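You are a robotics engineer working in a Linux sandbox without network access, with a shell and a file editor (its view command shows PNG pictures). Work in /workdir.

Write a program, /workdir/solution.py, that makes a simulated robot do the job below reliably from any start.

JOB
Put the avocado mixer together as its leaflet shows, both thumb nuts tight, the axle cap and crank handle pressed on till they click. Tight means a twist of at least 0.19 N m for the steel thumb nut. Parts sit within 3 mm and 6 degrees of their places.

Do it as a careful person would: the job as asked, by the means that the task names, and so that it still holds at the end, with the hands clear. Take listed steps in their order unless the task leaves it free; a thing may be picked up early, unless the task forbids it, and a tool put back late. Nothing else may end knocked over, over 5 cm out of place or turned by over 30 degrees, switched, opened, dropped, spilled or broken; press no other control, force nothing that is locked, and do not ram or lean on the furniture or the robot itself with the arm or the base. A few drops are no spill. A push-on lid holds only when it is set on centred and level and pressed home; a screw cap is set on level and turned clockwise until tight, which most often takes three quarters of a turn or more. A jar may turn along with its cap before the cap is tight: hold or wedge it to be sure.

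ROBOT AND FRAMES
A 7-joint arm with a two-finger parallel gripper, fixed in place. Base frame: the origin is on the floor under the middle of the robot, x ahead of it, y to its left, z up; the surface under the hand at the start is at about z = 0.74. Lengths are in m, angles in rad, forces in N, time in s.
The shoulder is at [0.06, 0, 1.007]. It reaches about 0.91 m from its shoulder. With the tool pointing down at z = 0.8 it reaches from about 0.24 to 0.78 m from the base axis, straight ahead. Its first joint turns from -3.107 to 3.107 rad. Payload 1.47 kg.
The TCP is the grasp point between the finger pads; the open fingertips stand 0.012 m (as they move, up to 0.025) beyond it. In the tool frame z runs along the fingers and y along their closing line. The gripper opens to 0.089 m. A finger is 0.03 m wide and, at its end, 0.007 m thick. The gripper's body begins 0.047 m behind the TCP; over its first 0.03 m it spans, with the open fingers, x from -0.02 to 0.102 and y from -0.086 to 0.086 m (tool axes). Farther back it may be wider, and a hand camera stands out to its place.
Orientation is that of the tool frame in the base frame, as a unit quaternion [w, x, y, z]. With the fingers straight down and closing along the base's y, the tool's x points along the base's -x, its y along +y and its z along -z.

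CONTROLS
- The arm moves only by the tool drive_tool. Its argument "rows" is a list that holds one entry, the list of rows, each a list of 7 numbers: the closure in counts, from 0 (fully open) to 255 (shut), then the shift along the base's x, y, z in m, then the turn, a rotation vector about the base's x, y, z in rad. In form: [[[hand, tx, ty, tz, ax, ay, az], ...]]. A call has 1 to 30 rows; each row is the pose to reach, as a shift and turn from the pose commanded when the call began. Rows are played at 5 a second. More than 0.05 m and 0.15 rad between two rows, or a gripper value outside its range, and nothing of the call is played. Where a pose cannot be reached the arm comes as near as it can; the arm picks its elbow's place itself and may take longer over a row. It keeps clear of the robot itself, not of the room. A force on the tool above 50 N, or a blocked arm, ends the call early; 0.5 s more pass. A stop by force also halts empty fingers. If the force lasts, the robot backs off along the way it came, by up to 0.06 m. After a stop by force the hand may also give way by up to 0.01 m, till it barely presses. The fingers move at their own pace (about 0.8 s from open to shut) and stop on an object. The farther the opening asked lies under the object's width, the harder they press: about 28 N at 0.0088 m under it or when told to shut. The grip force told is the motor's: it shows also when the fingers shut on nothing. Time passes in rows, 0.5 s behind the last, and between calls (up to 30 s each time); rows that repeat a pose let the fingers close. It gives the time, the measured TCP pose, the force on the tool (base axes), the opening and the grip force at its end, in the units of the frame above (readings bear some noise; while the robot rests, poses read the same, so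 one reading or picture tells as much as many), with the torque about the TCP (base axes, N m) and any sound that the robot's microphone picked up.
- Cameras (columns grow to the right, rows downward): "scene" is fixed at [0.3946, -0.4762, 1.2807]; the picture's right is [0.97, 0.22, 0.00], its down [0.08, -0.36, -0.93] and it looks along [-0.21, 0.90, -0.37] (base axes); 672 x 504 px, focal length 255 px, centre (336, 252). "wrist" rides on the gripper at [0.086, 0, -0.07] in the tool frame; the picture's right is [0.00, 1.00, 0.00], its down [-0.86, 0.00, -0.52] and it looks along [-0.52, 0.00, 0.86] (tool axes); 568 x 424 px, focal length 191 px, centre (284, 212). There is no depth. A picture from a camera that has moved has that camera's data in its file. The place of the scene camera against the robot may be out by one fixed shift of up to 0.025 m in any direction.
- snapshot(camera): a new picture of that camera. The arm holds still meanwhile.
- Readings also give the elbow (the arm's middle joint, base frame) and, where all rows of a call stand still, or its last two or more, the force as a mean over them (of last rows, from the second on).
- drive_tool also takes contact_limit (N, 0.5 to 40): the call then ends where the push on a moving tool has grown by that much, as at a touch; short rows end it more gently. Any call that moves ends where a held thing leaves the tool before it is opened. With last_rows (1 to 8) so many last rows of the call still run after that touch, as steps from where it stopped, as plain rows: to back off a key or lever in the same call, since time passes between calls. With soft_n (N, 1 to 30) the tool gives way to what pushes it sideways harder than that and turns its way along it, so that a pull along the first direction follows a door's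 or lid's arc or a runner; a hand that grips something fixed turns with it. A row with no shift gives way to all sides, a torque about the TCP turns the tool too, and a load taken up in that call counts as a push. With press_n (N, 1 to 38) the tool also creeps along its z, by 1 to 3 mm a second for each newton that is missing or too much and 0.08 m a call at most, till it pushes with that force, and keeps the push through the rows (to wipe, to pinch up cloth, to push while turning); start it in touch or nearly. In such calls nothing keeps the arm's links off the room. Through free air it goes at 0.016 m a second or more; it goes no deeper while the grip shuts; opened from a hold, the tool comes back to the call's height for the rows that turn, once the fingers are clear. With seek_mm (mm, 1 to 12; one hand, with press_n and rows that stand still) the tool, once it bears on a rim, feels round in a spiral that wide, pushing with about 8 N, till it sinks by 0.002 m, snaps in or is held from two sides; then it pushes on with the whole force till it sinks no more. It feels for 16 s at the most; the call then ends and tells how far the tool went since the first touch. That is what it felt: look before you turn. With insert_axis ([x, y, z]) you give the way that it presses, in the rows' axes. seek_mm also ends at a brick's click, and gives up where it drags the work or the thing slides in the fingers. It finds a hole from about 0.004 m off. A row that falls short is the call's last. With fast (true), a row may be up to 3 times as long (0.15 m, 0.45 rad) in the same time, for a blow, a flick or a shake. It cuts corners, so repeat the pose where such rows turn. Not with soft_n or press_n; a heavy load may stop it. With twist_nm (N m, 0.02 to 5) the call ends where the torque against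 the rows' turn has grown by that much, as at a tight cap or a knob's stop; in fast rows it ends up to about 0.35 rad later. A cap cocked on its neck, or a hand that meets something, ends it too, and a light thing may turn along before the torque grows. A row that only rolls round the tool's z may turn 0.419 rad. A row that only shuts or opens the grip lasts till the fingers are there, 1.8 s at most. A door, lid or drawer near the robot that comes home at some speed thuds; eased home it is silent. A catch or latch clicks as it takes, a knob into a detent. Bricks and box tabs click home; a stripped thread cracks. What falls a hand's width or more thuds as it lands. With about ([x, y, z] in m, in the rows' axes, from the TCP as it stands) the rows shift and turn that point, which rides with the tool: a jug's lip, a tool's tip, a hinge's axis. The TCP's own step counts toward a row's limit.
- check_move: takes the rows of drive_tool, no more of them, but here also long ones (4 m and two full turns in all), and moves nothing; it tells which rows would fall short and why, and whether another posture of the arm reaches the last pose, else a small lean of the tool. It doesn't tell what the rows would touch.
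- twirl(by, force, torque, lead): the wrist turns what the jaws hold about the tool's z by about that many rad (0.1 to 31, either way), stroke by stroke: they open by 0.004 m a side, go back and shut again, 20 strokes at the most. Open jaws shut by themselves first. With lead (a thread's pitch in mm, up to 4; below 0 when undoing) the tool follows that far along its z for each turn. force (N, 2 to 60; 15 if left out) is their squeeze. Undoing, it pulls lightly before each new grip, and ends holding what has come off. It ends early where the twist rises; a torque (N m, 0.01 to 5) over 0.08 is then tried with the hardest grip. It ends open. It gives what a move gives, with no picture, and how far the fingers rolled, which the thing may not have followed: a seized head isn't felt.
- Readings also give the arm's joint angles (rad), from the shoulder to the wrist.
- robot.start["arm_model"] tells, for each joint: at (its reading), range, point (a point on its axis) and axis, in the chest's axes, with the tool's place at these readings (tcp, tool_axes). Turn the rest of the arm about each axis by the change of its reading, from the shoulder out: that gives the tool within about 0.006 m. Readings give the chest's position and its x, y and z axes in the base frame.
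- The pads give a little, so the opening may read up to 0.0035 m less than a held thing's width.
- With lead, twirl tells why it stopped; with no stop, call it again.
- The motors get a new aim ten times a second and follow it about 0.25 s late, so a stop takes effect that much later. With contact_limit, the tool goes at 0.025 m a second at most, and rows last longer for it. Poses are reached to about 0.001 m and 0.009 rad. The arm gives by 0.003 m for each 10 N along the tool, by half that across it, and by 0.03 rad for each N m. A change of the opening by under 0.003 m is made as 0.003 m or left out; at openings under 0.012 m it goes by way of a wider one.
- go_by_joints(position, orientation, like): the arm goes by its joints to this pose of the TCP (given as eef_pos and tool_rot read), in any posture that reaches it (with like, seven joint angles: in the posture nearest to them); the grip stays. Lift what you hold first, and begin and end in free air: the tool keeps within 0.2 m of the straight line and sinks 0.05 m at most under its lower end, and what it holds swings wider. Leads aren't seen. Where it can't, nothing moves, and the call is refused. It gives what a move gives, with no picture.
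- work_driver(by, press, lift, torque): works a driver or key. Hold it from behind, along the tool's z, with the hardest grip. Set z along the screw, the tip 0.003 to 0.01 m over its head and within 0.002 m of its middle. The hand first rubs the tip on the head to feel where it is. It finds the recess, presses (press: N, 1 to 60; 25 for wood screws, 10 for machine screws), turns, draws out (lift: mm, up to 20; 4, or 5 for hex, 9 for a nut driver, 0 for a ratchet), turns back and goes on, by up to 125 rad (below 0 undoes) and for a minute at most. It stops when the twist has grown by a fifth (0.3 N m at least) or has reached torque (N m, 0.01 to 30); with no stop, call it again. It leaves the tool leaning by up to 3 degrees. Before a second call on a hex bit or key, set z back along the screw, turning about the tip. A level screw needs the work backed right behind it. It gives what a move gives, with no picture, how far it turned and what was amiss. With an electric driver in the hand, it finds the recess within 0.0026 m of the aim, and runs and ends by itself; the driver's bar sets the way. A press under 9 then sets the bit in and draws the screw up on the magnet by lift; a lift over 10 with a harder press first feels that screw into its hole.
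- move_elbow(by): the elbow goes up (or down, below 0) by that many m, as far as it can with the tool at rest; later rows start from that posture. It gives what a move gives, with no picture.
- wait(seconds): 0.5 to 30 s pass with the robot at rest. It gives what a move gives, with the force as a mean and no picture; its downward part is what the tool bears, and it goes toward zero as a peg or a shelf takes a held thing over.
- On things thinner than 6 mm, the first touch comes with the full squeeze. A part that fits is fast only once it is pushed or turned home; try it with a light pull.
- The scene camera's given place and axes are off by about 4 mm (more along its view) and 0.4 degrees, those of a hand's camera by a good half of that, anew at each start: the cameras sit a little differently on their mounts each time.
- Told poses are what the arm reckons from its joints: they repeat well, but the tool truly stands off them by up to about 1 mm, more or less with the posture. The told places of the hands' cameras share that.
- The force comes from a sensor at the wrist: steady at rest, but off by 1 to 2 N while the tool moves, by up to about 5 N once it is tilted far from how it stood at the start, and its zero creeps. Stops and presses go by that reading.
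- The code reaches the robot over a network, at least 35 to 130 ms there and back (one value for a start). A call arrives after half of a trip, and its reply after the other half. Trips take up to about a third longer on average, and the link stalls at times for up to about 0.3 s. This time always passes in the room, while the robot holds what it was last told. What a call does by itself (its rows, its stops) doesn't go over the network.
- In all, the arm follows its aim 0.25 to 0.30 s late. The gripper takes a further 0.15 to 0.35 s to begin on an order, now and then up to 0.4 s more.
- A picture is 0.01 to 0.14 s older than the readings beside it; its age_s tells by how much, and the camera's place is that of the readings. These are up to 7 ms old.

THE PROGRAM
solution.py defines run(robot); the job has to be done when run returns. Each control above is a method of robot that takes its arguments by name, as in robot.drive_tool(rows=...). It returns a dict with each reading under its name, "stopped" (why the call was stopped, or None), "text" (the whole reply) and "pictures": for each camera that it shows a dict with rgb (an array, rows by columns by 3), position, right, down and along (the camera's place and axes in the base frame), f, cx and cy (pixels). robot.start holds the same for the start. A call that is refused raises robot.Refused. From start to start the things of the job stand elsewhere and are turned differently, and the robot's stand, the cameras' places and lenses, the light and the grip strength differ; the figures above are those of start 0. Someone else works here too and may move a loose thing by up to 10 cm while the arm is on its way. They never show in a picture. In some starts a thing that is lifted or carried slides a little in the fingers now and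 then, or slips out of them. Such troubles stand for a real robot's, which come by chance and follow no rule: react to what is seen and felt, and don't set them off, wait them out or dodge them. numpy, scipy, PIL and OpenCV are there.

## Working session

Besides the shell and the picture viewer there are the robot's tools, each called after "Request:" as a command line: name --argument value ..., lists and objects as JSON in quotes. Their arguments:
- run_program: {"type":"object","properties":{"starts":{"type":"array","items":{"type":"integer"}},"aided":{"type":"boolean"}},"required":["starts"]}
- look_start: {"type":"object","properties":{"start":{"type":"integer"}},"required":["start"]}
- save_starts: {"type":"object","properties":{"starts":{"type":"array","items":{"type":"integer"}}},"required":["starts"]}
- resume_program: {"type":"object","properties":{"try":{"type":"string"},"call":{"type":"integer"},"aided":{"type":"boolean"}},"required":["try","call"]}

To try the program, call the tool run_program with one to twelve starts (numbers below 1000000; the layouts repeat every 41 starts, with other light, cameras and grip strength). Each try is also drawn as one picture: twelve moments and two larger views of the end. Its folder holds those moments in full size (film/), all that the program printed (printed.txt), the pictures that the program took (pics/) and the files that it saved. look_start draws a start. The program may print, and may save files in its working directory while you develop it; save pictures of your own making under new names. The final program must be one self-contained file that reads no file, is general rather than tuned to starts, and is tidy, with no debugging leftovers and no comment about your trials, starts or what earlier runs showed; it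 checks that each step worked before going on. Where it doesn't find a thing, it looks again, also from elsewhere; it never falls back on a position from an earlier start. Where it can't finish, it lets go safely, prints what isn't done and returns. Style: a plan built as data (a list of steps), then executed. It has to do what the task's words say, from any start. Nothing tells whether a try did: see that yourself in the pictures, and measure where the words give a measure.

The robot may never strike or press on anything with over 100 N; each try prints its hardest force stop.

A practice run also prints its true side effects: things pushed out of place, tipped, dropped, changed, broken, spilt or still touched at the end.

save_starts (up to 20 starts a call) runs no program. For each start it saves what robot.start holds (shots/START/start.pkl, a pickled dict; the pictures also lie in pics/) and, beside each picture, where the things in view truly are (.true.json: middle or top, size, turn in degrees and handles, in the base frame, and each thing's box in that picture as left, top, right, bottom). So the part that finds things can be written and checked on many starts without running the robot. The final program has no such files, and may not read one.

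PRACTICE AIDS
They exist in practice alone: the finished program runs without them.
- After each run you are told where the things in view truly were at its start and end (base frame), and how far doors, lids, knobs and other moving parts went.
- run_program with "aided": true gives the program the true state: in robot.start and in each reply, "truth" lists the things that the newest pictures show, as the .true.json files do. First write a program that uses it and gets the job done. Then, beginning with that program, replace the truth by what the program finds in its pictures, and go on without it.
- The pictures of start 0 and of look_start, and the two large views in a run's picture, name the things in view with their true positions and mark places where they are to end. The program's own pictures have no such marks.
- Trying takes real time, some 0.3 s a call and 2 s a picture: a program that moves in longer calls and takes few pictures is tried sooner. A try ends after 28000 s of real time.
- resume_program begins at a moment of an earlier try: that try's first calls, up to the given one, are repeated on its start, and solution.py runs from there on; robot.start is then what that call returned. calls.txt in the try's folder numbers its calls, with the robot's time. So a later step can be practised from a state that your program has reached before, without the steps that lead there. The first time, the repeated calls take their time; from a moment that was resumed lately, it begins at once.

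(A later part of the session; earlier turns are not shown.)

```bash
cd /workdir/dev; cat build.py tf.py tb.py util.py t_survey.py; cat t_mech.py
```

```text
import glob,sys,os
os.chdir('/workdir/dev')
src=''.join(open(f).read() for f in sorted(glob.glob('src/*.py')))
extra=''.join('\n\n'+open(f).read() for f in sys.argv[1:])
open('../solution.py','w').write(src.rstrip()+'\n'+extra)
compile(src+extra,'solution.py','exec')
from util import *
import glob,cv2,sys,time
exec(''.join(open(f).read() for f in sorted(glob.glob('src/*.py'))))
from dimfit import overlay
MOUNT=Pose((.086,0,-.07),Rotation.from_matrix(np.array([[0,1,0],[-.857,0,-.515],[-.515,0,.857]]).T).as_matrix())
def views(run,op=.0888,pick=None):
    V=[]
    for f in sorted(glob.glob(f'../runs/{run}/pics/*wrist.png'))[pick or slice(None)]:
        p=load(f[:-4]); t=View(p).told@MOUNT.inverse(); V.append(View(p,Pose(),[(hand_shape(op),t)]))
    return V
TN={'stand':'mixer stand','bowl':'mixer bowl','paddle':'mashing paddle','bushing':'brass bushing','first sleeve':'spacer sleeve','second sleeve':'spacer sleeve','first nut':'steel thumb nut','second nut':'steel thumb nut','cap':'axle cap','handle':'crank handle'}
def centre(part,pose):
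    c=pose(part.shape.corners); return (c.min(0)+c.max(0))/2
if __name__=='__main__':
  for s in map(int,sys.argv[1:]):
    T=pickle.load(open(f'../runs/009_start{s}/truth.pkl','rb')); V=views(f'009_start{s}'); P=make_parts()
    W=Chart(SHOULDER,1,.004); free=(W.shares(V,'table',[TABLE])[0]>.5).astype(np.uint8); free=cv2.morphologyEx(free,cv2.MORPH_OPEN,disc(2)); dist=cv2.distanceTransform(1-free,cv2.DIST_L2,3)*W.step
    allowed=lambda p:W.read(dist,p)<.07
    for part in P.values():
        if 'second' in part.name or part.home: continue
        t0=time.time()
        G=matches(part,V,SHOULDER+.45*heading(55*DEG),.6,allowed,[],[TABLE+l*MM for l in part.levels]); G.sort(key=lambda g:-g[0]*g[1])
        tr=[np.array(t['centre']) for t in T if t['name']==TN.get(part.name,part.name)]
        if part.name=='stand':
            c,po=calibrate(part.shape,G[0][2],best_views(V,G[0][2].p,5))
            for v in V: v.pose=v.told@c
        print(s,part.name.ljust(13),'%.1fs'%(time.time()-t0),' '.join('%02.0f/%02.0f%s'%(100*a,100*b,'*%d'%(po.tilt/DEG) if any(np.linalg.norm((centre(part,po)-c)[:2])<.012 for c in tr) else '') for a,b,po in G[:7]),'' if tr else 'no truth')
from tf import *
def draw(B,c=None):
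    R=B.relief(); im=cv2.applyColorMap(np.uint8(np.clip((np.maximum(R.exact,B.ground)-TABLE)/.27,0,1)**.5*255),cv2.COLORMAP_VIRIDIS)[...,::-1].copy()
    im[B.top&~B.bare]|=np.uint8([90,0,0]); im[(B.top==0)&(R.exact==TABLE)]=60
    for p in B.known():
        for b in p.bulk.blocks: cv2.polylines(im,[footprint(p.pose(np.vstack([b.low,b.high])))],True,(255,255,255),1)
    o=tuple(WORLD.cells(SHOULDER)[::-1].tolist())
    cv2.circle(im,o,int(.65/WORLD.step),(255,80,80),1)
    return np.ascontiguousarray(im[380:,430:][:560,:540])
def survey(V):
    B=Bench(); B.note_table(V); c=SHOULDER+.45*heading(55*DEG)
    B.stand.pose=B.search(B.stand,V,c,.6)[1]
    B.find_missing(V,c,.6); B.note_ground(V); return B
if __name__=='__main__':
  ims=[]
  for s in map(int,sys.argv[1:]):
    T=pickle.load(open(f'../runs/009_start{s}/truth.pkl','rb')); V=views(f'009_start{s}'); t0=time.time()
    B=survey(V); out=''
    for p in B.parts.values():
        tr=[t for t in T if t['name']==TN.get(p.name,p.name)]
        if not p.pose: out+=' %s MISSING;'%p.name
        elif tr:
            t=min(tr,key=lambda t:np.linalg.norm(centre(p,p.pose)-t['centre'])); e=np.linalg.norm(centre(p,p.pose)-t['centre'])/MM
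            if e>6 or abs(p.pose.tilt/DEG-t['tilt'])>8 or (p.period==FULL and abs(wrap(p.pose.yaw-t['yaw']*DEG))>.2): out+=' %s e%.0f tilt %.0f/%d yaw %.0f/%.0f;'%(p.name,e,p.pose.tilt/DEG,t['tilt'],p.pose.yaw/DEG,t['yaw'])
    print(s,'%.0fs'%(time.time()-t0),out); ims.append(draw(B)); pickle.dump(({n:(p.pose.p,p.pose.R) for n,p in B.parts.items() if p.pose},B.top,B.ground,B.bare,B.searched),open(f'/tmp/bench{s}.pkl','wb'))
  sheet(ims,4)
import json,pickle,numpy as np
from PIL import Image
def load(path):
    c=json.load(open(path+'.json')); c={k:(np.array(v) if isinstance(v,list) else v) for k,v in c.items()}
    c['rgb']=np.array(Image.open(path+'.png').convert('RGB')); return c
def ray(c,u,v):
    d=c['along']+c['right']*(u-c['cx'])/c['f']+c['down']*(v-c['cy'])/c['f']; return d/np.linalg.norm(d)
def hit(c,u,v,z):
    d=ray(c,u,v); return c['position']+d*(z-c['position'][2])/d[2]
def proj(c,p):
    q=np.asarray(p)-c['position']; z=q@c['along']; return np.stack([c['cx']+c['f']*(q@c['right'])/z,c['cy']+c['f']*(q@c['down'])/z],-1)
def sheet(ims,cols,out='/tmp/a.png'):
    ims=[Image.fromarray(i) if isinstance(i,np.ndarray) else i for i in ims]
    w=max(i.size[0] for i in ims);h=max(i.size[1] for i in ims)
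    W=Image.new('RGB',(w*cols,h*((len(ims)+cols-1)//cols)))
    for k,i in enumerate(ims): W.paste(i,(w*(k%cols),h*(k//cols)))
    W.save(out)
def zoom(c,p,half,size=400):
    u,v=proj(c,p); return Image.fromarray(c['rgb']).transform((size,size),Image.EXTENT,(u-half,v-half,u+half,v+half),Image.BICUBIC)
def run(robot):
    arm=Arm(robot); import pickle
    arm.move(arm.aim.shifted(UP*max(0,1.04-arm.aim.p[2])))
    arm.raise_elbow()
    T={}
    for az,r,roll in [(-12,.45,90),(20,.45,90),(52,.45,90),(84,.45,90),(104,.62,-90),(72,.62,-90),(40,.62,-90),(8,.62,-90)]:
        g=pointing_down(at_height(SHOULDER+r*heading(az*DEG),1.04),(az+roll)*DEG)
        arm.travel(g,1.04); arm.raise_elbow()
        o=robot.snapshot(camera='wrist')
        for t in o['truth']: T[(t['name'],tuple(t['centre']))]=t
        print(arm.reply['joint angles'],((arm.here.p-g.p)*1000).round(1),arm.reply['time_s'])
    pickle.dump(list(T.values()),open('truth.pkl','wb'))
    print(len(T))
import pickle,base64
STATE=None
def f3(v): return '['+' '.join('%.2f'%x for x in v)+']'
class T:
    def __init__(s,robot):
        s.robot=robot; s.arm=Arm(robot); s.parts=make_parts(); s.corr=Pose(); s.k=0; s.done=['stand']
    def shoot(s):
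        return View(s.robot.snapshot(camera='wrist')['pictures']['wrist'],s.corr,[(hand_shape(s.arm.opening),s.arm.here)])
    def things(s,*skip): return [(p.shape,p.pose) for p in s.parts.values() if p.pose and p not in skip]
    def near(s,part): return [(p.shape,p.pose) for p in s.parts.values() if p.pose and p is not part and p.name not in('splash guard','bowl') and np.linalg.norm(p.pose.p-part.pose.p)<.15]
    def go(s,goal,skin=None,skip=()):
        rel=Relief(s.things(*skip)); skin=hand_skin(s.arm.opening) if skin is None else skin
        h=max(p.p[2]+rel.depth(rel.wide,p(skin))+.02 for p in [s.arm.aim]+s.arm.arc(s.arm.aim,goal))
        s.arm.travel(goal,max(h,.88)); s.arm.raise_elbow()
    def views(s,point,dist,yaw=None):
        V=[]; yaw=azimuth(point) if yaw is None else yaw
        rel=Relief(s.things())
        for off,dy in((.085,-.6),(.03,.6)):
            g=pointing_down(point-off*heading(yaw+dy)+UP*(dist-.07),yaw+dy)
            g=g.shifted(UP*max(0,rel.depth(rel.wide,g(hand_skin(s.arm.opening)))+.015))
            while not reachable(g): g=g.shifted(-.005*heading(azimuth(g.p)))
            s.go(g); V.append(s.shoot())
        return V
    def fit(s,part,V,spread,reaches=(5,4,3,2,1.5,1.5)):
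        old=part.pose; part.pose=refine(part.shape,old,V,spread,s.near(part),reaches=reaches)
        st=s.parts['stand'].pose.inverse()
        print('  fit',part.name,'moved',f3((part.pose.p-old.p)/MM),'in stand',f3(st(part.pose.p)/MM),'top',f3(st(part.pose(UP*part.shape.height))/MM),'yaw %.1f tilt %.1f score %.2f'%((st@part.pose).yaw/DEG,part.pose.tilt/DEG,agreement(part.shape,part.pose,V,s.near(part))))
    def log(s,tag):
        a=s.arm; print('   ',tag,'t=%.0f'%a.reply['time_s'],'dz=%.2f'%((a.here.p[2]-s.goal.p[2])/MM),'dxy',f3((a.here.p-s.goal.p)[:2]/MM),'F',f3(a.force),'T',a.reply['ft_torque'],'w=%.1f'%(a.opening/MM),str(a.reply['stopped'])[:60] if a.reply['stopped'] else '',a.reply.get('sound',''))
    def pick(s,part,seat):
        a=s.arm; g=part.grips[0]
        V=s.views(part.pose(UP*part.shape.height),.125)
        if part.period==HEX or part.name=='paddle':
            P=[part.pose.turned(part.pose.axis*d*DEG) for d in (range(-30,30,6) if part.period==HEX else (0,))]
        else: P=[part.pose]
        part.pose=slide(part.shape,P,V,grid(.004,.0007),s.near(part))
        t=10 if part.name in('crank arm','handle') else 1 if 'axle' in part.name or part.name=='paddle' else .2
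        s.fit(part,V,(3,3,1,t,t,10 if part.period else .01))
        rel=Relief(s.things(part)); op=g.width*MM+.012; sk=hand_skin(op,g.width*MM); best=[]
        for c in g.closings or range(0,360,15):
          for spin in (range(0,360,15) if part.name=='bowl' else (0,)):
            H=upright((0,0,0),spin*DEG)@pointing_down(np.array([g.centre[0]*MM,0,g.floor*MM+fingertip(g.width*MM)]),(c-90)*DEG)
            pk=part.pose@H
            if not reachable(pk): continue
            c1=rel.crowding(pk(sk))+.1*abs(wrist_turn(pk))+max(0,radius(pk.p)-.6)*10
            for y in np.arange(0,FULL-.01,part.period or 15*DEG):
                pl=seat@upright((0,0,0),y)@H
                if reachable(pl): best.append((c1+rel.crowding(pl(hand_skin(g.width*MM+.007)))+.1*abs(wrist_turn(pl)),H,y))
        cost,H,y=min(best,key=lambda b:b[0]); s.goal=pk=part.pose@H
        print('  cost %.2f'%cost,'place cam yaw %.0f'%(lean_of(upright((0,0,0),y)@H)[1]/DEG))
        a.closure=int((89.5-op/MM)/.353); a.opening=op
        s.go(pk.shifted(-pk.axis*(part.shape.height-g.floor*MM+.008)),skip=(part,))
        a.touch(pk,5); s.log('down'); a.set_opening(0); s.log('shut')
        held=a.here.inverse()@part.pose; held=held.shifted(-EY*held(np.array(g.centre)*MM)[1]) if part.name!='bowl' else held
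        a.touch(a.aim.shifted(UP*.025),15); s.log('lift')
        return held,seat@upright((0,0,0),y)
    def step(s,name,at,yaw,entry):
        print(name); a=s.arm; part=s.parts[name]; stand=s.parts['stand']
        seat=stand.pose@upright(np.array(at)*MM,yaw*DEG)
        if name=='small gear': seat=upright(seat.p,s.parts['paddle'].pose.yaw+30*DEG)
        if name in('drive gear',): seat=upright(seat.p,s.parts['crank axle'].pose.yaw+30*DEG)
        if name=='crank arm': seat=upright(seat.p,seat.yaw+wrap(s.parts['crank axle'].pose.yaw+30*DEG-seat.yaw,HEX))
        peg={'splash guard':'paddle','bushing':'paddle','small gear':'paddle','double gear':'short axle','drive gear':'crank axle','crank arm':'crank axle','cap':'crank axle'}.get(name)
        aim=flat(s.parts[peg].pose(UP*s.parts[peg].shape.height)-seat.p) if peg else np.zeros(3)
        held,seat=s.pick(part,seat)
        s.goal=seat@held.inverse()
        s.go(s.goal.shifted(aim+UP*(entry+8)*MM),np.vstack([hand_skin(a.opening),held(part.shape.corners)]),(part,))
        v=s.shoot(); p=refine(part.shape,a.here@held,[v],(1,.5,.5,.5,2,.5),axes=a.here.R,pivot=np.array(part.grips[0].centre)*MM); h2=a.here.inverse()@p
        print('  in hand',f3((h2.p-held.p)/MM),f3(turn_vector(h2.R@held.R.T)/DEG),'score %.2f'%agreement(part.shape,p,[v]),'aim',f3(aim/MM))
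        s.log('hover'); part.pose=seat
        ok=a.touch(s.goal.shifted(aim+UP*(entry-3)*MM),5,.003); s.log('enter')
        if not ok and a.here.p[2]-s.goal.p[2]>3*MM:
            a.rest(); s.log('rest')
            a.play([a.aim]*5,press_n=12,seek_mm=4); s.log('seek'); print(a.reply['text'][:420])
        if 'nut' in name: return False
        a.touch(a.aim.shifted(flat(-aim)+UP*(s.goal.p[2]-.006-a.aim.p[2])),7); s.log('seat'); a.rest(); s.log('rest')
        if a.here.p[2]-s.goal.p[2]>2*MM:
            a.play([a.aim]*5,press_n=15,seek_mm=2); s.log('seek2'); print(a.reply['text'][:420])
        a.set_opening(max(.014,part.grips[0].width*MM+.007)); s.log('open')
        a.move(a.aim.shifted(UP*.03))
        s.done.append(name); s.check(); return True
    def check(s):
        stand=s.parts['stand']; V=s.views(stand.pose((.03,0,.15)),.15); old=stand.pose
        s.fit(stand,V,(2,2,.5,.01,.01,1),(3,2,1.5))
        for n in s.done[1:]:
            p=s.parts[n]; p.pose=stand.pose@old.inverse()@p.pose
            if n in('paddle','short axle','crank axle','gear deck') or n==s.done[-1]: s.fit(p,V,(1,1,2,1,1,10 if p.period else .01))
STEPS=[('bowl',(0,0,10.4),0,4),('paddle',(0,0,14),0,18),('splash guard',(0,0,81),0,73),('gear deck',(0,0,112),0,70),('bushing',(0,0,114),0,40),
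('short axle',(32,0,114),0,10),('crank axle',(64,0,114),30,10),('small gear',(0,0,132),0,22),('double gear',(32,0,124),0,43),('drive gear',(64,0,124),0,81),
('first sleeve',(-100,0,124),0,58),('second sleeve',(100,0,124),0,58),('top plate',(0,0,162),0,43),('first nut',(-100,0,168),0,14)]
def run(robot):
    s=T(robot); a=s.arm
    for n,p,y in [('stand',(.415,.445,.74),-59),('gear deck',(.331,.338,.755),-46),('top plate',(.277,.287,.755),-46),('bushing',(.477,.007,.74),0),('first nut',(.549,.071,.74),0),('second nut',(.667,.169,.74),0),('first sleeve',(.568,.172,.74),0),('second sleeve',(.452,.055,.74),0),('cap',(.249,.202,.74),0),('bowl',(.3,.689,.74),0),('splash guard',(.546,.288,.74),0),('drive gear',(.352,.108,.74),41),('double gear',(.164,.292,.74),0),('small gear',(.175,.646,.74),175),('short axle',(.444,.193,.746),0),('crank axle',(.462,.149,.746),-69),('paddle',(.108,.57,.75),-39)]:
        s.parts[n].pose=upright(p,y*DEG)
    s.parts['crank arm'].pose=Pose((-.013,.535,.743),turn(UP*(-127)*DEG)@turn(EY*19*DEG))
    st=s.parts['stand']; V=[]
    for roll in (-135,-45,45,135):
        s.go(pointing_down(at_height(st.pose.p,.99),azimuth(st.pose.p)+roll*DEG)); V.append(s.shoot())
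    s.corr,st.pose=calibrate(st.shape,st.pose,V); print('cal',f3(s.corr.p/MM),f3(turn_vector(s.corr.R)/MM),st.pose.p,st.pose.yaw/DEG)
    for k,x in enumerate(STEPS):
        pickle.dump((s.corr.p,s.corr.R,{n:(p.pose.p,p.pose.R) for n,p in s.parts.items() if p.pose},a.reply['time_s']),open(f'state{k}.pkl','wb'))
        if not s.step(*x): break
```

```bash
cd /workdir; ls runs; ls runs/010_start0 | head; cat runs/010_start0/printed.txt | cut -c1-200 | head -150; ls shots/0 shots/0/pics
```

```text
002_start1
003_start0
004_start0
005_start0
006_start0
007_start0
008_start0
009_start1
009_start11
009_start16
009_start2
009_start3
009_start4
009_start5
009_start8
010_start0
011_start0
012_start0
013_start0
014_start0
015_start0
016_start0
017_start0
calls.txt
film
film.png
pics
printed.txt
solution.py
state0.pkl
state1.pkl
state10.pkl
state11.pkl
cal [-2.16 0.87 -0.31] [-1.78 0.50 0.72] [0.41530666 0.444396   0.74      ] -59.17496573252958
bowl
  fit bowl moved [-0.01 0.30 0.49] in stand [-268.43 26.71 0.49] top [-268.20 26.78 76.49] yaw 59.2 tilt 0.2 score 0.80
  cost 0.96 place cam yaw 150
    down t=39 dz=0.52 dxy [-0.53 0.36] F [0.10 -0.20 -0.10] T [0.03, 0.02, -0.01] w=15.7  
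    shut t=41 dz=2.32 dxy [-0.33 0.96] F [0.14 -0.01 1.40] T [0.26, 0.0, 0.02] w=4.3  
    lift t=43 dz=25.22 dxy [-0.33 0.26] F [0.00 -0.10 -1.10] T [-0.03, 0.02, 0.0] w=4.3  
  in hand [-0.52 2.19 0.14] [-1.46 0.27 -0.19] score 0.62 aim [0.00 0.00 0.00]
    hover t=50 dz=11.71 dxy [0.44 -0.12] F [0.20 0.10 -0.90] T [0.0, -0.03, 0.0] w=4.3  
    enter t=52 dz=5.81 dxy [1.04 0.18] F [-0.10 0.20 0.50] T [-0.07, -0.06, 0.01] w=4.3 stopped in row 4: the force on the tool changed by as much a 
    rest t=53 dz=5.81 dxy [0.14 -0.02] F [0.36 -0.02 0.17] T [-0.02, -0.04, 0.02] w=4.3  
    seek t=70 dz=-2.49 dxy [3.04 4.28] F [2.03 0.91 6.99] T [0.15, 0.14, 0.0] w=4.3  
time_s: 70.4
eef_pos: [0.4737, 0.4489, 0.8291]
tool_rot: [-0.024, 0.692, 0.72, -0.044]
wrist_force: [2.6, -2.6, 9.8]
mean force: [2.03, 0.91, 6.99]
ft_torque: [0.15, 0.14, 0.0]
gripper_width: 0.0043
gripper_force: 25.8
joint angles: [0.817, 0.686, -0.009, 1.452, 0.061, 1.093, -0.833]
elbow: [0.2151, 0.1649, 1.1999]
joints allow a turn about the tool's z of: [4.189, -2.618]
the tool went since the first touch: [0.0023
    seat t=71 dz=-2.59 dxy [3.24 4.48] F [1.80 -3.70 14.40] T [0.05, 0.26, 0.04] w=4.3  
    rest t=72 dz=-2.59 dxy [3.24 4.58] F [1.68 -3.53 14.04] T [0.05, 0.27, 0.04] w=4.3  
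    open t=75 dz=-2.39 dxy [2.84 4.58] F [0.05 -0.56 -0.27] T [0.05, -0.01, -0.01] w=14.0  
  fit stand moved [-0.13 0.27 0.67] in stand [0.00 0.00 0.00] top [0.00 0.00 182.00] yaw -0.0 tilt 0.0 score 0.43
  fit bowl moved [-0.56 -0.92 -0.60] in stand [0.50 -0.95 9.80] top [0.83 -0.71 85.80] yaw 165.0 tilt 0.3 score 0.80
paddle
  fit paddle moved [0.25 0.10 0.72] in stand [-264.67 -198.65 10.05] top [-264.62 -199.15 150.05] yaw 20.0 tilt 0.2 score 0.70
  cost 0.10 place cam yaw 90
    down t=95 dz=-0.82 dxy [-0.24 -0.18] F [-0.10 -0.20 0.30] T [0.04, -0.01, 0.0] w=20.8  
    shut t=96 dz=-0.52 dxy [-0.34 0.12] F [-0.01 -0.03 0.40] T [0.02, -0.04, -0.01] w=10.0  
    lift t=98 dz=24.58 dxy [-0.74 0.22] F [0.20 -0.40 -1.00] T [0.05, 0.03, 0.0] w=10.0  
  in hand [-0.51 0.61 0.08] [0.15 -0.05 0.16] score 0.60 aim [0.00 0.00 0.00]
    hover t=102 dz=25.35 dxy [0.02 -0.07] F [-0.30 -0.20 -0.80] T [0.02, -0.04, 0.0] w=10.0  
    enter t=103 dz=14.05 dxy [-0.08 0.33] F [0.10 -0.50 -0.70] T [-0.05, -0.01, -0.01] w=10.0  
    seat t=105 dz=0.05 dxy [0.82 0.83] F [0.20 0.10 0.30] T [0.04, -0.02, -0.01] w=10.0 stopped in row 5: the force on the tool changed by as much a 
    rest t=106 dz=0.05 dxy [0.32 0.63] F [0.56 -0.05 0.02] T [0.08, -0.06, -0.01] w=10.0  
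    open t=108 dz=0.05 dxy [0.32 0.63] F [0.22 -0.32 0.05] T [0.05, 0.04, -0.01] w=15.7  
  fit stand moved [0.15 0.08 0.08] in stand [0.00 0.00 0.00] top [-0.00 0.00 182.00] yaw 0.0 tilt 0.0 score 0.44
  fit paddle moved [-0.27 -0.74 0.35] in stand [0.50 -0.61 14.35] top [0.82 -0.82 154.35] yaw -0.4 tilt 0.2 score 0.69
splash guard
  fit splash guard moved [0.21 0.36 0.73] in stand [201.97 31.80 -0.01] top [201.93 31.84 22.99] yaw 59.1 tilt 0.1 score 0.74
  cost 1.01 place cam yaw 105
    down t=128 dz=-0.08 dxy [-0.13 0.26] F [0.30 -0.10 0.50] T [0.02, 0.05, -0.01] w=38.9  
    shut t=129 dz=0.32 dxy [-0.03 0.36] F [0.37 -0.02 0.30] T [0.06, 0.03, 0.01] w=25.9  
    lift t=131 dz=25.52 dxy [0.17 -0.04] F [0.50 -0.20 -0.40] T [0.03, 0.08, -0.01] w=25.9  
  in hand [-0.18 0.78 -0.04] [0.07 -0.61 0.00] score 0.65 aim [-0.29 -1.13 0.00]
    hover t=135 dz=81.58 dxy [-0.87 -1.10] F [0.10 -0.10 -0.50] T [0.02, 0.02, -0.01] w=25.9  
    enter t=137 dz=69.88 dxy [-0.47 -0.90] F [0.00 0.00 -1.00] T [0.0, 0.0, -0.01] w=25.9  
    seat t=141 dz=-1.02 dxy [-0.37 -0.40] F [0.10 0.00 0.70] T [-0.04, 0.01, -0.01] w=25.9 stopped in row 16: the force on the tool changed by as much  
    rest t=142 dz=-1.02 dxy [-0.37 -0.30] F [-0.02 -0.12 0.49] T [-0.04, 0.02, -0.01] w=25.9  
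    open t=143 dz=-0.92 dxy [-0.37 -0.30] F [0.09 0.01 0.28] T [-0.02, 0.04, -0.01] w=32.7  
  fit stand moved [-0.09 0.00 0.17] in stand [0.00 0.00 0.00] top [0.00 -0.00 182.00] yaw -0.0 tilt 0.0 score 0.40
  fit paddle moved [-0.17 0.44 -1.23] in stand [0.03 -0.53 13.13] top [0.74 -0.86 153.12] yaw -0.3 tilt 0.3 score 0.45
  fit splash guard moved [0.35 -0.19 -1.07] in stand [0.34 0.20 79.93] top [0.44 0.19 102.93] yaw 75.0 tilt 0.2 score 0.74
gear deck
  fit gear deck moved [0.26 -0.51 -0.38] in stand [49.07 -127.08 13.72] top [49.08 -127.06 25.72] yaw 13.0 tilt 0.1 score 0.65
  cost 53.27 place cam yaw 180
    down t=163 dz=-0.13 dxy [-0.01 0.20] F [0.00 0.30 0.30] T [-0.05, 0.0, -0.01] w=55.6  
    shut t=165 dz=-0.03 dxy [0.09 0.20] F [0.17 0.04 0.46] T [0.04, 0.13, 0.06] w=44.0  
    lift t=167 dz=24.47 dxy [-0.21 -0.40] F [-0.10 0.10 -1.30] T [-0.01, -0.01, -0.01] w=44.0  
  in hand [-0.17 0.41 -0.22] [-0.07 -0.02 -0.01] score 0.66 aim [0.00 0.00 0.00]
    hover t=169 dz=77.50 dxy [-0.06 0.32] F [0.20 0.00 -1.20] T [-0.01, 0.03, -0.01] w=44.0  
    enter t=171 dz=66.60 dxy [0.14 -0.18] F [0.30 0.30 -0.90] T [-0.05, 0.05, -0.01] w=44.0  
    seat t=173 dz=50.80 dxy [0.04 -0.08] F [-0.20 -0.30 -1.50] T [0.01, -0.03, -0.02] w=44.0 stopped in row 6: the force on the tool changed by as much a 
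    rest t=174 dz=50.70 dxy [0.24 -0.08] F [-0.24 -0.72 -0.88] T [0.01, 0.0, 0.0] w=44.0  
    seek2 t=182 dz=-1.40 dxy [-0.46 -0.58] F [0.49 -1.29 3.37] T [-0.13, 0.02, -0.05] w=44.0 stopped in row 5: it sank and bears again, or is held from t 
time_s: 182.1
eef_pos: [0.4147, 0.4442, 0.8773]
tool_rot: [0.005, 0.496, 0.868, 0.003]
wrist_force: [0.4, 0.0, 0.5]
mean force: [0.49, -1.29, 3.37]
ft_torque: [-0.13, 0.02, -0.05]
gripper_width: 0.044
gripper_force: 28.3
joint angles: [1.091, 0.419, -0.218, 1.766, 0.098, 0.962, -1.269]
elbow: [0.147, 0.1419, 1.254]
joints allow a turn about the tool's z of: [4.887, -1.92]
the tool went since the first touch: [-0.0009
    open t=183 dz=-1.40 dxy [-0.46 -0.58] F [0.27 0.09 0.21] T [-0.06, 0.04, 0.0] w=50.8  
  fit stand moved [0.21 -0.28 -0.22] in stand [0.00 0.00 0.00] top [0.00 -0.00 182.00] yaw -0.0 tilt 0.0 score 0.38
  fit paddle moved [0.86 -0.05 0.18] in stand [0.51 0.18 13.31] top [0.63 -0.93 153.30] yaw -1.3 tilt 0.5 score 0.47
  fit gear deck moved [-0.49 -0.29 -0.86] in stand [0.00 -0.57 111.14] top [0.03 -0.38 123.14] yaw -0.0 tilt 0.9 score 0.64
bushing
  fit bushing moved [-0.19 0.25 0.03] in stand [408.18 -171.87 -0.60] top [408.18 -171.87 17.40] yaw 59.2 tilt 0.0 score 0.78
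  cost 1.06 place cam yaw 105
    down t=209 dz=-0.39 dxy [0.59 -0.16] F [-0.20 -0.10 0.40] T [0.01, -0.03, -0.01] w=33.5  
    shut t=210 dz=-0.19 dxy [0.59 -0.16] F [0.17 0.09 0.36] T [0.03, 0.07, 0.0] w=21.9  
    lift t=212 dz=25.21 dxy [-0.01 -0.36] F [0.20 0.10 -0.20] T [-0.01, 0.02, -0.02] w=21.9  
  in hand [-1.15 0.26 -0.09] [0.09 -0.51 0.00] score 0.59 aim [-0.48 -1.02 0.00]
    hover t=216 dz=47.33 dxy [0.05 -1.47] F [0.40 -0.30 0.00] T [0.04, 0.06, -0.02] w=21.9  
    enter t=218 dz=36.83 dxy [-0.15 -1.37] F [-0.20 0.00 0.00] T [0.0, -0.04, -0.01] w=21.9  
    seat t=220 dz=7.83 dxy [-0.55 -0.27] F [-0.10 -0.20 0.10] T [-0.02, 0.07, -0.02] w=21.9 stopped in row 8: the force on the tool changed by as much a 
    rest t=221 dz=7.83 dxy [-0.45 -0.17] F [-0.23 -0.10 -0.28] T [0.0, 0.04, -0.01] w=21.9  
    seek2 t=238 dz=2.63 dxy [-1.15 -0.87] F [0.24 0.60 7.81] T [-0.02, -0.02, 0.0] w=21.9  
time_s: 238.4
eef_pos: [0.4147, 0.444, 0.894]
tool_rot: [-0.001, 0.918, 0.396, 0.004]
wrist_force: [-1.1, -0.4, 8.7]
mean force: [0.24, 0.6, 7.81]
ft_torque: [-0.02, -0.02, 0.0]
gripper_width: 0.0219
gripper_force: 27.9
joint angles: [1.241, 0.419, -0.398, 1.742, 0.185, 1.012, -0.038]
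elbow: [0.1321, 0.148, 1.2549]
joints allow a turn about the tool's z of: [3.491, -3.142]
the tool went since the first touch: [-0.000
    open t=240 dz=2.63 dxy [-1.15 -0.97] F [-0.14 0.22 0.13] T [-0.03, -0.01, -0.01] w=28.9  
  fit stand moved [-0.21 0.07 -0.05] in stand [0.00 0.00 0.00] top [0.00 0.00 182.00] yaw -0.0 tilt 0.0 score 0.39
  fit paddle moved [-0.16 -0.18 0.38] in stand [0.59 -0.04 13.69] top [0.40 -0.87 153.69] yaw -1.5 tilt 0.4 score 0.54
  fit gear deck moved [0.11 -0.56 -0.23] in stand [0.53 -0.76 110.91] top [0.57 -0.56 122.91] yaw -0.0 tilt 1.0 score 0.64
  fit bushing moved [-0.56 -0.85 3.65] in stand [0.44 -0.91 117.65] top [0.59 -0.86 135.65] yaw 135.0 tilt 0.5 score 0.73
short axle
  fit short axle moved [-0.18 -0.99 0.25] in stand [231.93 -104.10 5.65] top [231.19 -103.79 58.64] yaw 59.2 tilt 0.9 score 0.66
  cost 0.46 place cam yaw 105
    down t=261 dz=-0.72 dxy [0.02 0.24] F [0.50 0.30 0.10] T [-0.04, 0.07, -0.02] w=20.8  
    shut t=262 dz=-0.62 dxy [0.02 0.24] F [0.37 0.26 0.23] T [-0.01, 0.02, -0.02] w=8.1  
    lift t=264 dz=24.78 dxy [0.32 0.64] F [0.60 0.40 -0.30] T [-0.06, 0.09, -0.02] w=8.1  
  in hand [0.48 0.69 0.03] [-0.06 0.56 0.00] score 0.45 aim [0.00 0.00 0.00]
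    hover t=270 dz=17.89 dxy [0.43 -0.39] F [0.30 0.10 -0.10] T [-0.01, 0.05, -0.02] w=8.1  
    enter t=271 dz=9.29 dxy [0.23 0.11] F [-1.10 -0.90 4.60] T [-0.09, 0.04, -0.02] w=8.1  
    seat t=272 dz=9.49 dxy [1.63 0.61] F [0.40 0.30 0.60] T [0.01, 0.03, -0.01] w=8.1 stopped in row 3: the force on the tool changed by as much a 
    rest t=273 dz=9.39 dxy [0.03 -0.09] F [0.33 0.34 -0.08] T [-0.05, 0.04, 0.0] w=8.1  
    seek2 t=291 dz=-1.41 dxy [0.63 0.21] F [-0.94 0.04 7.60] T [-0.18, 0.14, -0.03] w=8.1  
time_s: 291.2
eef_pos: [0.4324, 0.4174, 0.9108]
tool_rot: [-0.001, 0.923, 0.385, 0.0]
wrist_force: [-2.3, -2.7, 9.8]
mean force: [-0.94, 0.04, 7.6]
ft_torque: [-0.18, 0.14, -0.03]
gripper_width: 0.0081
gripper_force: 27.3
joint angles: [0.969, 0.351, -0.145, 1.754, 0.059, 1.04, 0.012]
elbow: [0.151, 0.119, 1.2641]
joints allow a turn about the tool's z of: [3.665, -3.142]
the tool went since the first touch: [0.0004,
    open t=293 dz=-1.51 dxy [0.63 0.01] F [0.22 0.19 0.18] T [-0.03, 0.08, -0.02] w=15.7  
  fit stand moved [-0.02 0.16 0.06] in stand [0.00 0.00 0.00] top [-0.00 0.00 182.00] yaw -0.0 tilt 0.0 score 0.38
  fit paddle moved [-0.18 0.07 -0.00] in stand [0.43 -0.16 13.68] top [0.46 -0.85 153.68] yaw -1.0 tilt 0.3 score 0.56
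  fit gear deck moved [0.32 0.05 0.03] in stand [0.66 -0.46 110.94] top [0.71 -0.23 122.94] yaw 0.1 tilt 1.1 score 0.63
  fit short axle moved [-0.21 -0.30 -0.31] in stand [32.16 -0.33 113.69] top [32.48 -0.35 166.69] yaw 15.0 tilt 0.4 score 0.44
crank axle
  fit crank axle moved [0.67 0.36 0.19] in stand [278.56 -110.87 5.54] top [278.74 -111.68 96.54] yaw -11.0 tilt 0.5 score 0.44
  cost 0.44 place cam yaw 90
    down t=311 dz=-0.88 dxy [-0.49 0.29] F [0.00 0.20 -0.10] T [-0.02, 0.01, -0.01] w=20.8  
    shut t=312 dz=-0.78 dxy [-0.49 0.29] F [0.10 0.41 -0.05] T [-0.03, -0.01, -0.01] w=8.9  
    lift t=314 dz=24.42 dxy [0.31 0.09] F [-0.30 0.20 -0.40] T [-0.04, -0.05, -0.01] w=8.9  
shots/0:
pics
start.pkl

shots/0/pics:
000_scene.json
000_scene.png
000_scene.true.json
000_wrist.json
000_wrist.png
000_wrist.true.json
```

View /workdir/start0/pics/000_scene.png

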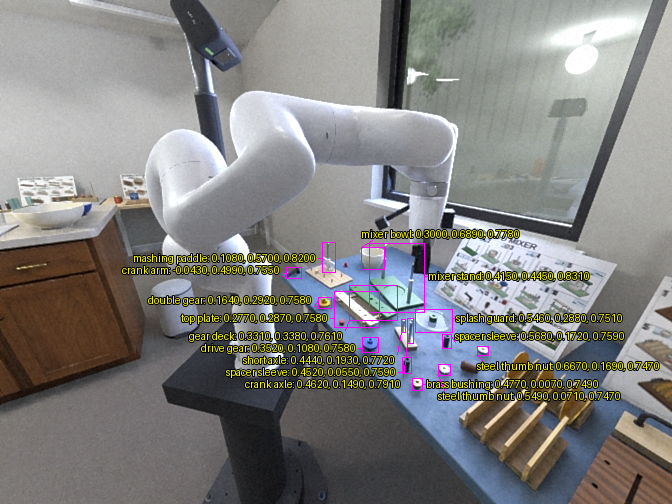

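```bash
cd /workdir; for r in 011 012 013 014 015 016 017; do echo "== $r"; tail -n 400 runs/${r}_start0/solution.py | awk '/^def run/{p=1} p' | cut -c1-260; cut -c1-190 runs/${r}_start0/printed.txt | head -28; done 2>&1 | head -230
```

```text
== 011
def run(robot):
    a=Arm(robot); a.closure=255; z0=a.here.p[2]
    def log(tag): print(tag,'t=%.0f'%a.reply['time_s'],'dz=%.2f'%((a.here.p[2]-z0)/MM),'yaw %.0f'%(a.here.yaw/DEG),'F',f3(a.force),a.reply['ft_torque'],'w=%.1f'%(a.opening/MM),a.reply['stopped'],[l for l in a.reply['text'].split('\n') if 'sound' in l or 'went'
    if robot.start['time_s']<300:
        print(robot.start['text'][-700:])
        for n in (8,12,16,22,28):
            a.play([a.aim]*7,press_n=n); log(n)
        a.move(a.aim.shifted(UP*(z0-.003-a.aim.p[2]+.001))); a.set_opening(.03); a.move(a.aim.shifted(UP*.03))
    else:
        a.touch(a.aim.shifted(-UP*.012),5,.003); log('touch')
        for k in range(4):
            a.play([a.aim.turned(-UP*.25*i) for i in range(1,5)],press_n=5); log('roll')
        a.read(robot.twirl(by=6.28,force=20,lead=2,torque=.1)); print(a.reply['text']); log('twirl')
time_s: 238.4
eef_pos: [0.4147, 0.4439, 0.894]
tool_rot: [-0.001, 0.918, 0.395, 0.003]
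wrist_force: [-1.1, -0.4, 8.7]
mean force: [0.24, 0.6, 7.81]
ft_torque: [-0.02, -0.02, 0.0]
gripper_width: 0.0219
gripper_force: 28.4
joint angles: [1.241, 0.419, -0.398, 1.742, 0.185, 1.012, -0.038]
elbow: [0.1319, 0.1479, 1.255]
joints allow a turn about the tool's z of: [3.491, -3.142]
the tool went since the first touch: [-0.0009, -0.0009, -0.0051]
chest position: [-0.0001, -0.0001, 1.0072]
chest axes: [[1.0, 0.0, 0.0001], [0.0, 1.0, 0.0001], [-0.0001, -0.0001, 1.0]]
8 t=240 dz=0.00 yaw 46 F [0.04 1.41 7.64] [0.05, -0.01, 0.1] w=21.9 None []
12 t=242 dz=0.00 yaw 46 F [-1.18 0.02 11.06] [-0.06, 0.1, 0.1] w=21.9 None []
16 t=244 dz=-0.10 yaw 46 F [-2.79 -1.74 15.28] [-0.12, 0.1, 0.04] w=21.9 None []
22 t=246 dz=-4.70 yaw 46 F [-2.57 -2.27 18.51] [-0.13, 0.15, 0.01] w=21.9 None []
28 t=248 dz=-4.80 yaw 46 F [-4.44 -5.36 26.67] [-0.34, 0.29, 0.02] w=21.9 None []
== 012
def run(robot):
    a=Arm(robot); a.closure=255; z0=a.here.p[2]
    def log(tag): print(tag,'t=%.0f'%a.reply['time_s'],'dz=%.2f'%((a.here.p[2]-z0)/MM),'yaw %.0f'%(a.here.yaw/DEG),'F',f3(a.force),a.reply['ft_torque'],'w=%.1f'%(a.opening/MM),a.reply['stopped'],[l for l in a.reply['text'].split('\n') if 'sound' in l or 'went'
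    if robot.start['time_s']<300:
        print(robot.start['text'][-700:])
        for n in (8,12,16,22,28):
            a.play([a.aim]*7,press_n=n); log(n)
        a.move(a.aim.shifted(UP*(z0-.003-a.aim.p[2]+.001))); a.set_opening(.03); a.move(a.aim.shifted(UP*.03))
    else:
        a.touch(a.aim.shifted(-UP*.012),5,.003); log('touch')
        for k in range(4):
            a.play([a.aim.turned(-UP*.25*i) for i in range(1,5)],press_n=5); log('roll')
        a.read(robot.twirl(by=6.28,force=20,lead=2,torque=.1)); print(a.reply['text']); log('twirl')
touch t=621 dz=-4.70 yaw 61 F [0.30 0.30 0.60] [-0.06, 0.08, -0.02] w=25.9 stopped in row 4: the force on the tool changed by as much as was asked; the commanded pose now lies on the row's l
roll t=622 dz=-4.90 yaw 3 F [-1.10 -2.00 4.00] [-0.06, 0.08, 0.01] w=25.9 None []
roll t=624 dz=-5.10 yaw -54 F [-1.30 -3.80 3.30] [-0.03, 0.05, 0.01] w=25.9 None []
roll t=625 dz=-5.20 yaw -111 F [-3.30 -3.80 4.30] [-0.16, 0.03, 0.02] w=25.9 None []
roll t=626 dz=-9.70 yaw -149 F [-1.50 -3.70 -7.40] [0.01, 0.17, 0.01] w=25.7 None []
time_s: 663.9
eef_pos: [0.366, 0.5327, 0.9352]
tool_rot: [0.0, 0.963, 0.27, -0.003]
wrist_force: [0.1, 0.6, 0.3]
mean force: [0.13, 0.44, 0.3]
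ft_torque: [-0.09, 0.01, -0.01]
gripper_width: 0.0383
gripper_force: 0.0
joint angles: [1.506, 0.609, -0.639, 1.407, 0.372, 1.25, 0.29]
elbow: [0.1041, 0.1999, 1.2229]
chest position: [-0.0, -0.0, 1.0072]
chest axes: [[1.0, 0.0, 0.0], [0.0, 1.0, 0.0], [0.0, 0.0, 1.0]]
fingers rolled: 6.283
strokes: 4
twirl t=664 dz=-12.30 yaw 31 F [0.13 0.44 0.30] [-0.09, 0.01, -0.01] w=38.3 None []
== 013
def run(robot):
    a=Arm(robot); a.closure=145
    a.move(a.aim.shifted(UP*.06)); a.set_opening(.089)
    S=upright((.416,.446,.74),-60*DEG)
    for p,yaw,pitch in (((.04,-.05,.15),-65,-45),((0.0,-.05,.14),-60,-50),((-.09,-.035,.19),-60,-45),((.09,-.05,.19),-115,-45)):
        g=pointing_down(S(p),S.yaw+yaw*DEG,pitch*DEG); print(wrist_turn(g),reachable(g))
        if not reachable(g): continue
        a.travel(g,1.02); robot.snapshot(camera='wrist')
-3.041547454560841 False
-3.0263449904488833 False
3.124084329658343 False
2.4643510729758358 True
== 014
def run(robot):
    a=Arm(robot); a.closure=145
    a.move(a.aim.shifted(UP*.06)); a.set_opening(.089)
    S=upright((.416,.446,.74),-60*DEG)
    for p,yaw,pitch in (((.02,-.05,.145),-110,-48),((-.07,-.035,.185),-105,-45),((-.02,-.05,.145),-35,-48)):
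        g=pointing_down(S(p),S.yaw+yaw*DEG,pitch*DEG); print(wrist_turn(g),reachable(g))
        if not reachable(g): continue
        a.travel(g,1.02); robot.snapshot(camera='wrist')
2.4197002191764447 True
2.3688195978604885 True
-2.6244781371059 True
Traceback (most recent call last):
  File "solution.py", line 713, in run
    a.travel(g,1.02); robot.snapshot(camera='wrist')
    ~~~~~~~~^^^^^^^^
  File "solution.py", line 604, in travel
    self.follow(poses + self.rise(goal, end)[-2::-1] + [goal])
    ~~~~~~~~~~~^^^^^^^^^^^^^^^^^^^^^^^^^^^^^^^^^^^^^^^^^^^^^^^
  File "solution.py", line 595, in follow
    raise Trouble(f"the arm did not get there ({self.reply['stopped'] or 'out of reach'})")
<run_path>.Trouble: the arm did not get there (stopped in row 26: the force on the tool passed its limit at 55 N (the readings are from after the stop); the commanded pose is now the measure
== 015
def run(robot):
    a=Arm(robot); a.closure=255; z0=a.here.p[2]
    def log(tag): print(tag,'t=%.0f'%a.reply['time_s'],'dz=%.2f'%((a.here.p[2]-z0)/MM),'yaw %.1f'%(wrist_turn(a.here)/DEG),'F',f3(a.force),a.reply['ft_torque'],'w=%.1f'%(a.opening/MM),str(a.reply['stopped'])[:50],{k:v for k,v in a.reply.items() if 'sound' in k
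    a.aim=pointing_down(a.here.p,a.here.yaw)
    if robot.start['time_s']<300:
        a.move(a.aim.shifted(UP*.001)); a.set_opening(.029); a.move(a.aim.shifted(UP*.014)); a.set_opening(.0135); log('set')
        a.touch(a.aim.shifted(-UP*.02),5); log('touch'); base=a.aim
        for n in (10,15,20,25,30,35):
            a.play([a.aim]*5,press_n=n); log(n); a.aim=Pose(at_height(base.p,a.aim.p[2]),base.R)
        a.move(a.aim.shifted(UP*.03))
    else:
        a.closure=153; c=a.aim.p.copy(); az=azimuth(c); last=wrist_turn(a.aim)
        for k in range(9):
            a.play([pointing_down(c,az+y) for y in np.linspace(last,2.3,14)[1:]]); a.set_opening(0); log('shut')
            c+=flat(a.force)/6700
            ok=a.play([pointing_down(c-UP*.00115*(2.3-y)/6.28,az+y) for y in np.linspace(2.3,-2.3,14)[1:]],twist_nm=.1); log('turn'); last=wrist_turn(a.aim)
            if not ok: break
            a.set_opening(.033)
        for k in range(8):
            a.play([a.aim.turned(-UP*.05*min(i,3)) for i in range(1,6)]); log('tight')
        print(a.reply['text'])
        a.set_opening(.033); a.rest(); log('open')
        a.read(robot.twirl(by=1.5,force=60,lead=1.2,torque=.3)); print(a.reply['text']); a.aim=a.here; a.move(a.aim.shifted(UP*.03))
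shut t=668 dz=-0.20 yaw 131.8 F [-0.16 -0.11 0.57] [-0.04, 0.0, -0.01] w=25.7 None {}
turn t=672 dz=-0.90 yaw -131.9 F [0.50 0.40 0.60] [-0.08, -0.03, 0.01] w=25.7 None {}
shut t=678 dz=0.10 yaw 131.9 F [0.09 0.33 0.72] [-0.07, 0.01, -0.01] w=25.9 None {}
turn t=682 dz=-0.90 yaw -132.0 F [0.60 -2.80 1.20] [-0.04, -0.04, 0.01] w=25.9 None {}
shut t=687 dz=0.00 yaw 131.8 F [0.13 -0.18 0.53] [-0.07, 0.0, -0.02] w=25.7 None {}
turn t=692 dz=-0.90 yaw -131.9 F [0.00 -2.60 0.30] [0.0, -0.02, 0.01] w=25.7 None {}
shut t=698 dz=0.40 yaw 132.0 F [0.16 -0.35 0.86] [-0.06, 0.03, -0.01] w=25.1 None {}
turn t=702 dz=-0.40 yaw -131.7 F [0.00 0.80 0.60] [-0.1, -0.04, -0.04] w=25.1 None {}
shut t=708 dz=0.00 yaw 131.8 F [-0.08 -0.18 0.53] [-0.05, 0.02, 0.0] w=25.1 None {}
turn t=711 dz=-0.80 yaw -132.0 F [0.10 -2.20 0.40] [-0.07, -0.06, -0.02] w=25.1 None {}
shut t=717 dz=-0.10 yaw 131.8 F [0.00 0.39 -0.04] [-0.02, -0.01, 0.0] w=25.7 None {}
turn t=720 dz=-1.10 yaw -131.8 F [0.30 -2.50 0.60] [-0.01, -0.01, 0.04] w=25.7 None {}
shut t=726 dz=0.00 yaw 131.8 F [0.16 0.35 0.65] [-0.03, 0.08, 0.01] w=25.9 None {}
turn t=726 dz=0.00 yaw 114.8 F [-0.30 -0.50 0.50] [-0.03, -0.07, -0.05] w=25.1 stopped in row 3: the torque grew by the amount as {}
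tight t=728 dz=0.00 yaw 106.3 F [-0.06 0.58 0.68] [-0.06, 0.02, 0.1] w=25.1 None {}
tight t=730 dz=-0.10 yaw 98.0 F [-0.05 0.54 0.70] [-0.04, 0.06, 0.15] w=25.1 None {}
tight t=731 dz=-0.10 yaw 89.7 F [-1.10 1.25 0.25] [-0.1, 0.13, 0.26] w=25.1 None {}
tight t=733 dz=-0.20 yaw 80.8 F [-0.09 0.13 0.64] [0.06, -0.09, 0.15] w=25.7 None {}
tight t=734 dz=-0.20 yaw 72.4 F [-0.02 0.69 0.68] [-0.18, 0.09, 0.15] w=25.9 None {}
tight t=736 dz=-0.20 yaw 63.2 F [-0.30 0.08 0.77] [-0.2, 0.09, 0.01] w=25.7 None {}
tight t=738 dz=-0.20 yaw 55.2 F [0.36 0.58 0.63] [0.02, -0.01, 0.35] w=25.7 None {}
tight t=739 dz=-0.20 yaw 46.5 F [0.23 0.31 0.80] [0.01, -0.17, 0.15] w=25.9 None {}
time_s: 739.2
eef_pos: [0.3664, 0.533, 0.9351]
tool_rot: [-0.003, 0.598, 0.802, 0.001]
wrist_force: [0.3, 0.8, 0.9]
mean force: [0.23, 0.31, 0.8]
ft_torque: [0.01, -0.17, 0.15]
== 016
def run(robot):
    a=Arm(robot); a.closure=255; z0=a.here.p[2]
    def log(tag): print(tag,'t=%.0f'%a.reply['time_s'],'dz=%.2f'%((a.here.p[2]-z0)/MM),'yaw %.1f'%(wrist_turn(a.here)/DEG),'F',f3(a.force),a.reply['ft_torque'],'w=%.1f'%(a.opening/MM),str(a.reply['stopped'])[:50],{k:v for k,v in a.reply.items() if 'sound' in k
    a.aim=pointing_down(a.here.p,a.here.yaw)
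    if robot.start['time_s']<300:
        a.move(a.aim.shifted(UP*.001)); a.set_opening(.029); a.move(a.aim.shifted(UP*.014)); a.set_opening(.0135); log('set')
        a.touch(a.aim.shifted(-UP*.02),5); log('touch'); base=a.aim
        for n in (10,15,20,25,30,35):
            a.play([a.aim]*5,press_n=n); log(n); a.aim=Pose(at_height(base.p,a.aim.p[2]),base.R)
        a.move(a.aim.shifted(UP*.03))
    else:
        a.closure=153; c=a.aim.p.copy(); az=azimuth(c); last=wrist_turn(a.aim)
        for k in range(9):
            a.play([pointing_down(c,az+y) for y in np.linspace(last,2.3,14)[1:]]); a.set_opening(0); log('shut')
            c+=flat(a.force)/6700
            ok=a.play([pointing_down(c-UP*.00115*(2.3-y)/6.28,az+y) for y in np.linspace(2.3,-2.3,14)[1:]],twist_nm=.1); log('turn'); last=wrist_turn(a.aim)
            if not ok: break
            a.set_opening(.033)
        for k in range(8):
            a.play([a.aim.turned(-UP*.05*min(i,3)) for i in range(1,6)]); log('tight')
        print(a.reply['text'])
        a.set_opening(.033); a.rest(); log('open')
        a.read(robot.twirl(by=1.5,force=60,lead=1.2,torque=.3)); print(a.reply['text']); a.aim=a.here; a.move(a.aim.shifted(UP*.03))
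set t=243 dz=8.30 yaw -5.6 F [0.28 0.14 0.29] [-0.03, 0.02, -0.01] w=14.0 None {}
touch t=244 dz=6.90 yaw -5.6 F [0.20 -0.10 0.50] [-0.01, 0.06, -0.01] w=14.0 stopped in row 2: the force on the tool changed by {}
10 t=246 dz=6.80 yaw -5.6 F [-2.49 -3.03 8.88] [-0.07, 0.1, 0.0] w=14.0 None {}
15 t=247 dz=6.70 yaw -5.6 F [-3.48 -3.80 13.92] [-0.18, 0.1, -0.02] w=14.0 None {}
20 t=249 dz=6.10 yaw -5.6 F [-4.56 -4.89 18.67] [-0.2, 0.17, -0.01] w=14.0 None {}
25 t=250 dz=5.70 yaw -5.6 F [-6.81 -7.52 24.21] [-0.31, 0.17, -0.01] w=14.3 None {}
30 t=252 dz=3.20 yaw -5.6 F [-7.98 -9.00 27.66] [-0.27, 0.17, 0.0] w=14.3 None {}
35 t=254 dz=3.00 yaw -5.5 F [-8.74 -9.86 33.78] [-0.29, 0.2, -0.01] w=14.9 None {}
Traceback (most recent call last):
  File "solution.py", line 716, in run
    a.move(a.aim.shifted(UP*.03))
    ~~~~~~^^^^^^^^^^^^^^^^^^^^^^^
  File "solution.py", line 590, in move
    self.follow(self.line(goal, step))
    ~~~~~~~~~~~^^^^^^^^^^^^^^^^^^^^^^^
  File "solution.py", line 595, in follow
    raise Trouble(f"the arm did not get there ({self.reply['stopped'] or 'out of reach'})")
<run_path>.Trouble: the arm did not get there (stopped in row 1: the held thing left the tool; the commanded pose is now the measured one)
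== 017
def run(robot):
    a=Arm(robot); a.closure=255; z0=a.here.p[2]
    def nut():
        T=robot.snapshot(camera='wrist')['truth']
        return [(t['yaw'],t['centre'][2]) for t in T if 'nut' in t['name'] and t['centre'][2]>.85]
    def log(tag,n=4):
        tz=[a.reply['ft_torque'][2]]
        for i in range(n): a.rest(); tz.append(a.reply['ft_torque'][2])
        print(tag,'yaw %.1f'%(a.here.yaw/DEG),f3(tz),'w=%.1f'%(a.opening/MM),str(a.reply['stopped'])[:50],nut())
    a.aim=pointing_down(a.here.p,a.here.yaw); log('start')
    for k in range(9):
        a.play([a.aim.turned(-UP*.06*i) for i in range(1,3)]); log('tight')
    a.set_opening(.033); log('open',1)
    a.read(robot.twirl(by=1.5,force=60,lead=1.2,torque=.3)); print(a.reply['text'][-120:]); log('twirl',1)
    a.read(robot.twirl(by=1.5,force=60,lead=1.2,torque=.6)); print(a.reply['text'][-120:]); log('twirl',1)
start yaw 174.8 [-0.05 0.02 0.03 -0.02 -0.02] w=25.1 None [(-82.0, 0.914)]
tight yaw 168.1 [0.10 0.05 -0.08 0.04 -0.04] w=25.1 None [(-89.0, 0.914)]
tight yaw 161.4 [0.13 0.11 0.06 -0.05 -0.02] w=25.1 None [(-95.0, 0.914)]
tight yaw 154.5 [0.26 0.09 0.07 0.08 0.01] w=25.1 None [(-100.0, 0.914)]
tight yaw 147.8 [0.29 0.12 0.19 0.12 0.10] w=25.1 None [(-104.0, 0.914)]
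tight yaw 140.8 [0.31 0.23 0.19 0.08 0.06] w=25.7 None [(-105.0, 0.914)]
tight yaw 133.6 [0.20 0.03 0.07 0.03 -0.02] w=25.9 None [(-106.0, 0.914)]
tight yaw 126.6 [0.11 0.03 -0.03 -0.09 -0.05] w=25.7 None [(-106.0, 0.914)]
tight yaw 119.8 [0.19 0.08 0.04 0.06 -0.01] w=25.1 None [(-106.0, 0.914)]
tight yaw 113.4 [0.34 0.23 0.20 0.15 0.18] w=25.7 None [(-106.0, 0.914)]
```

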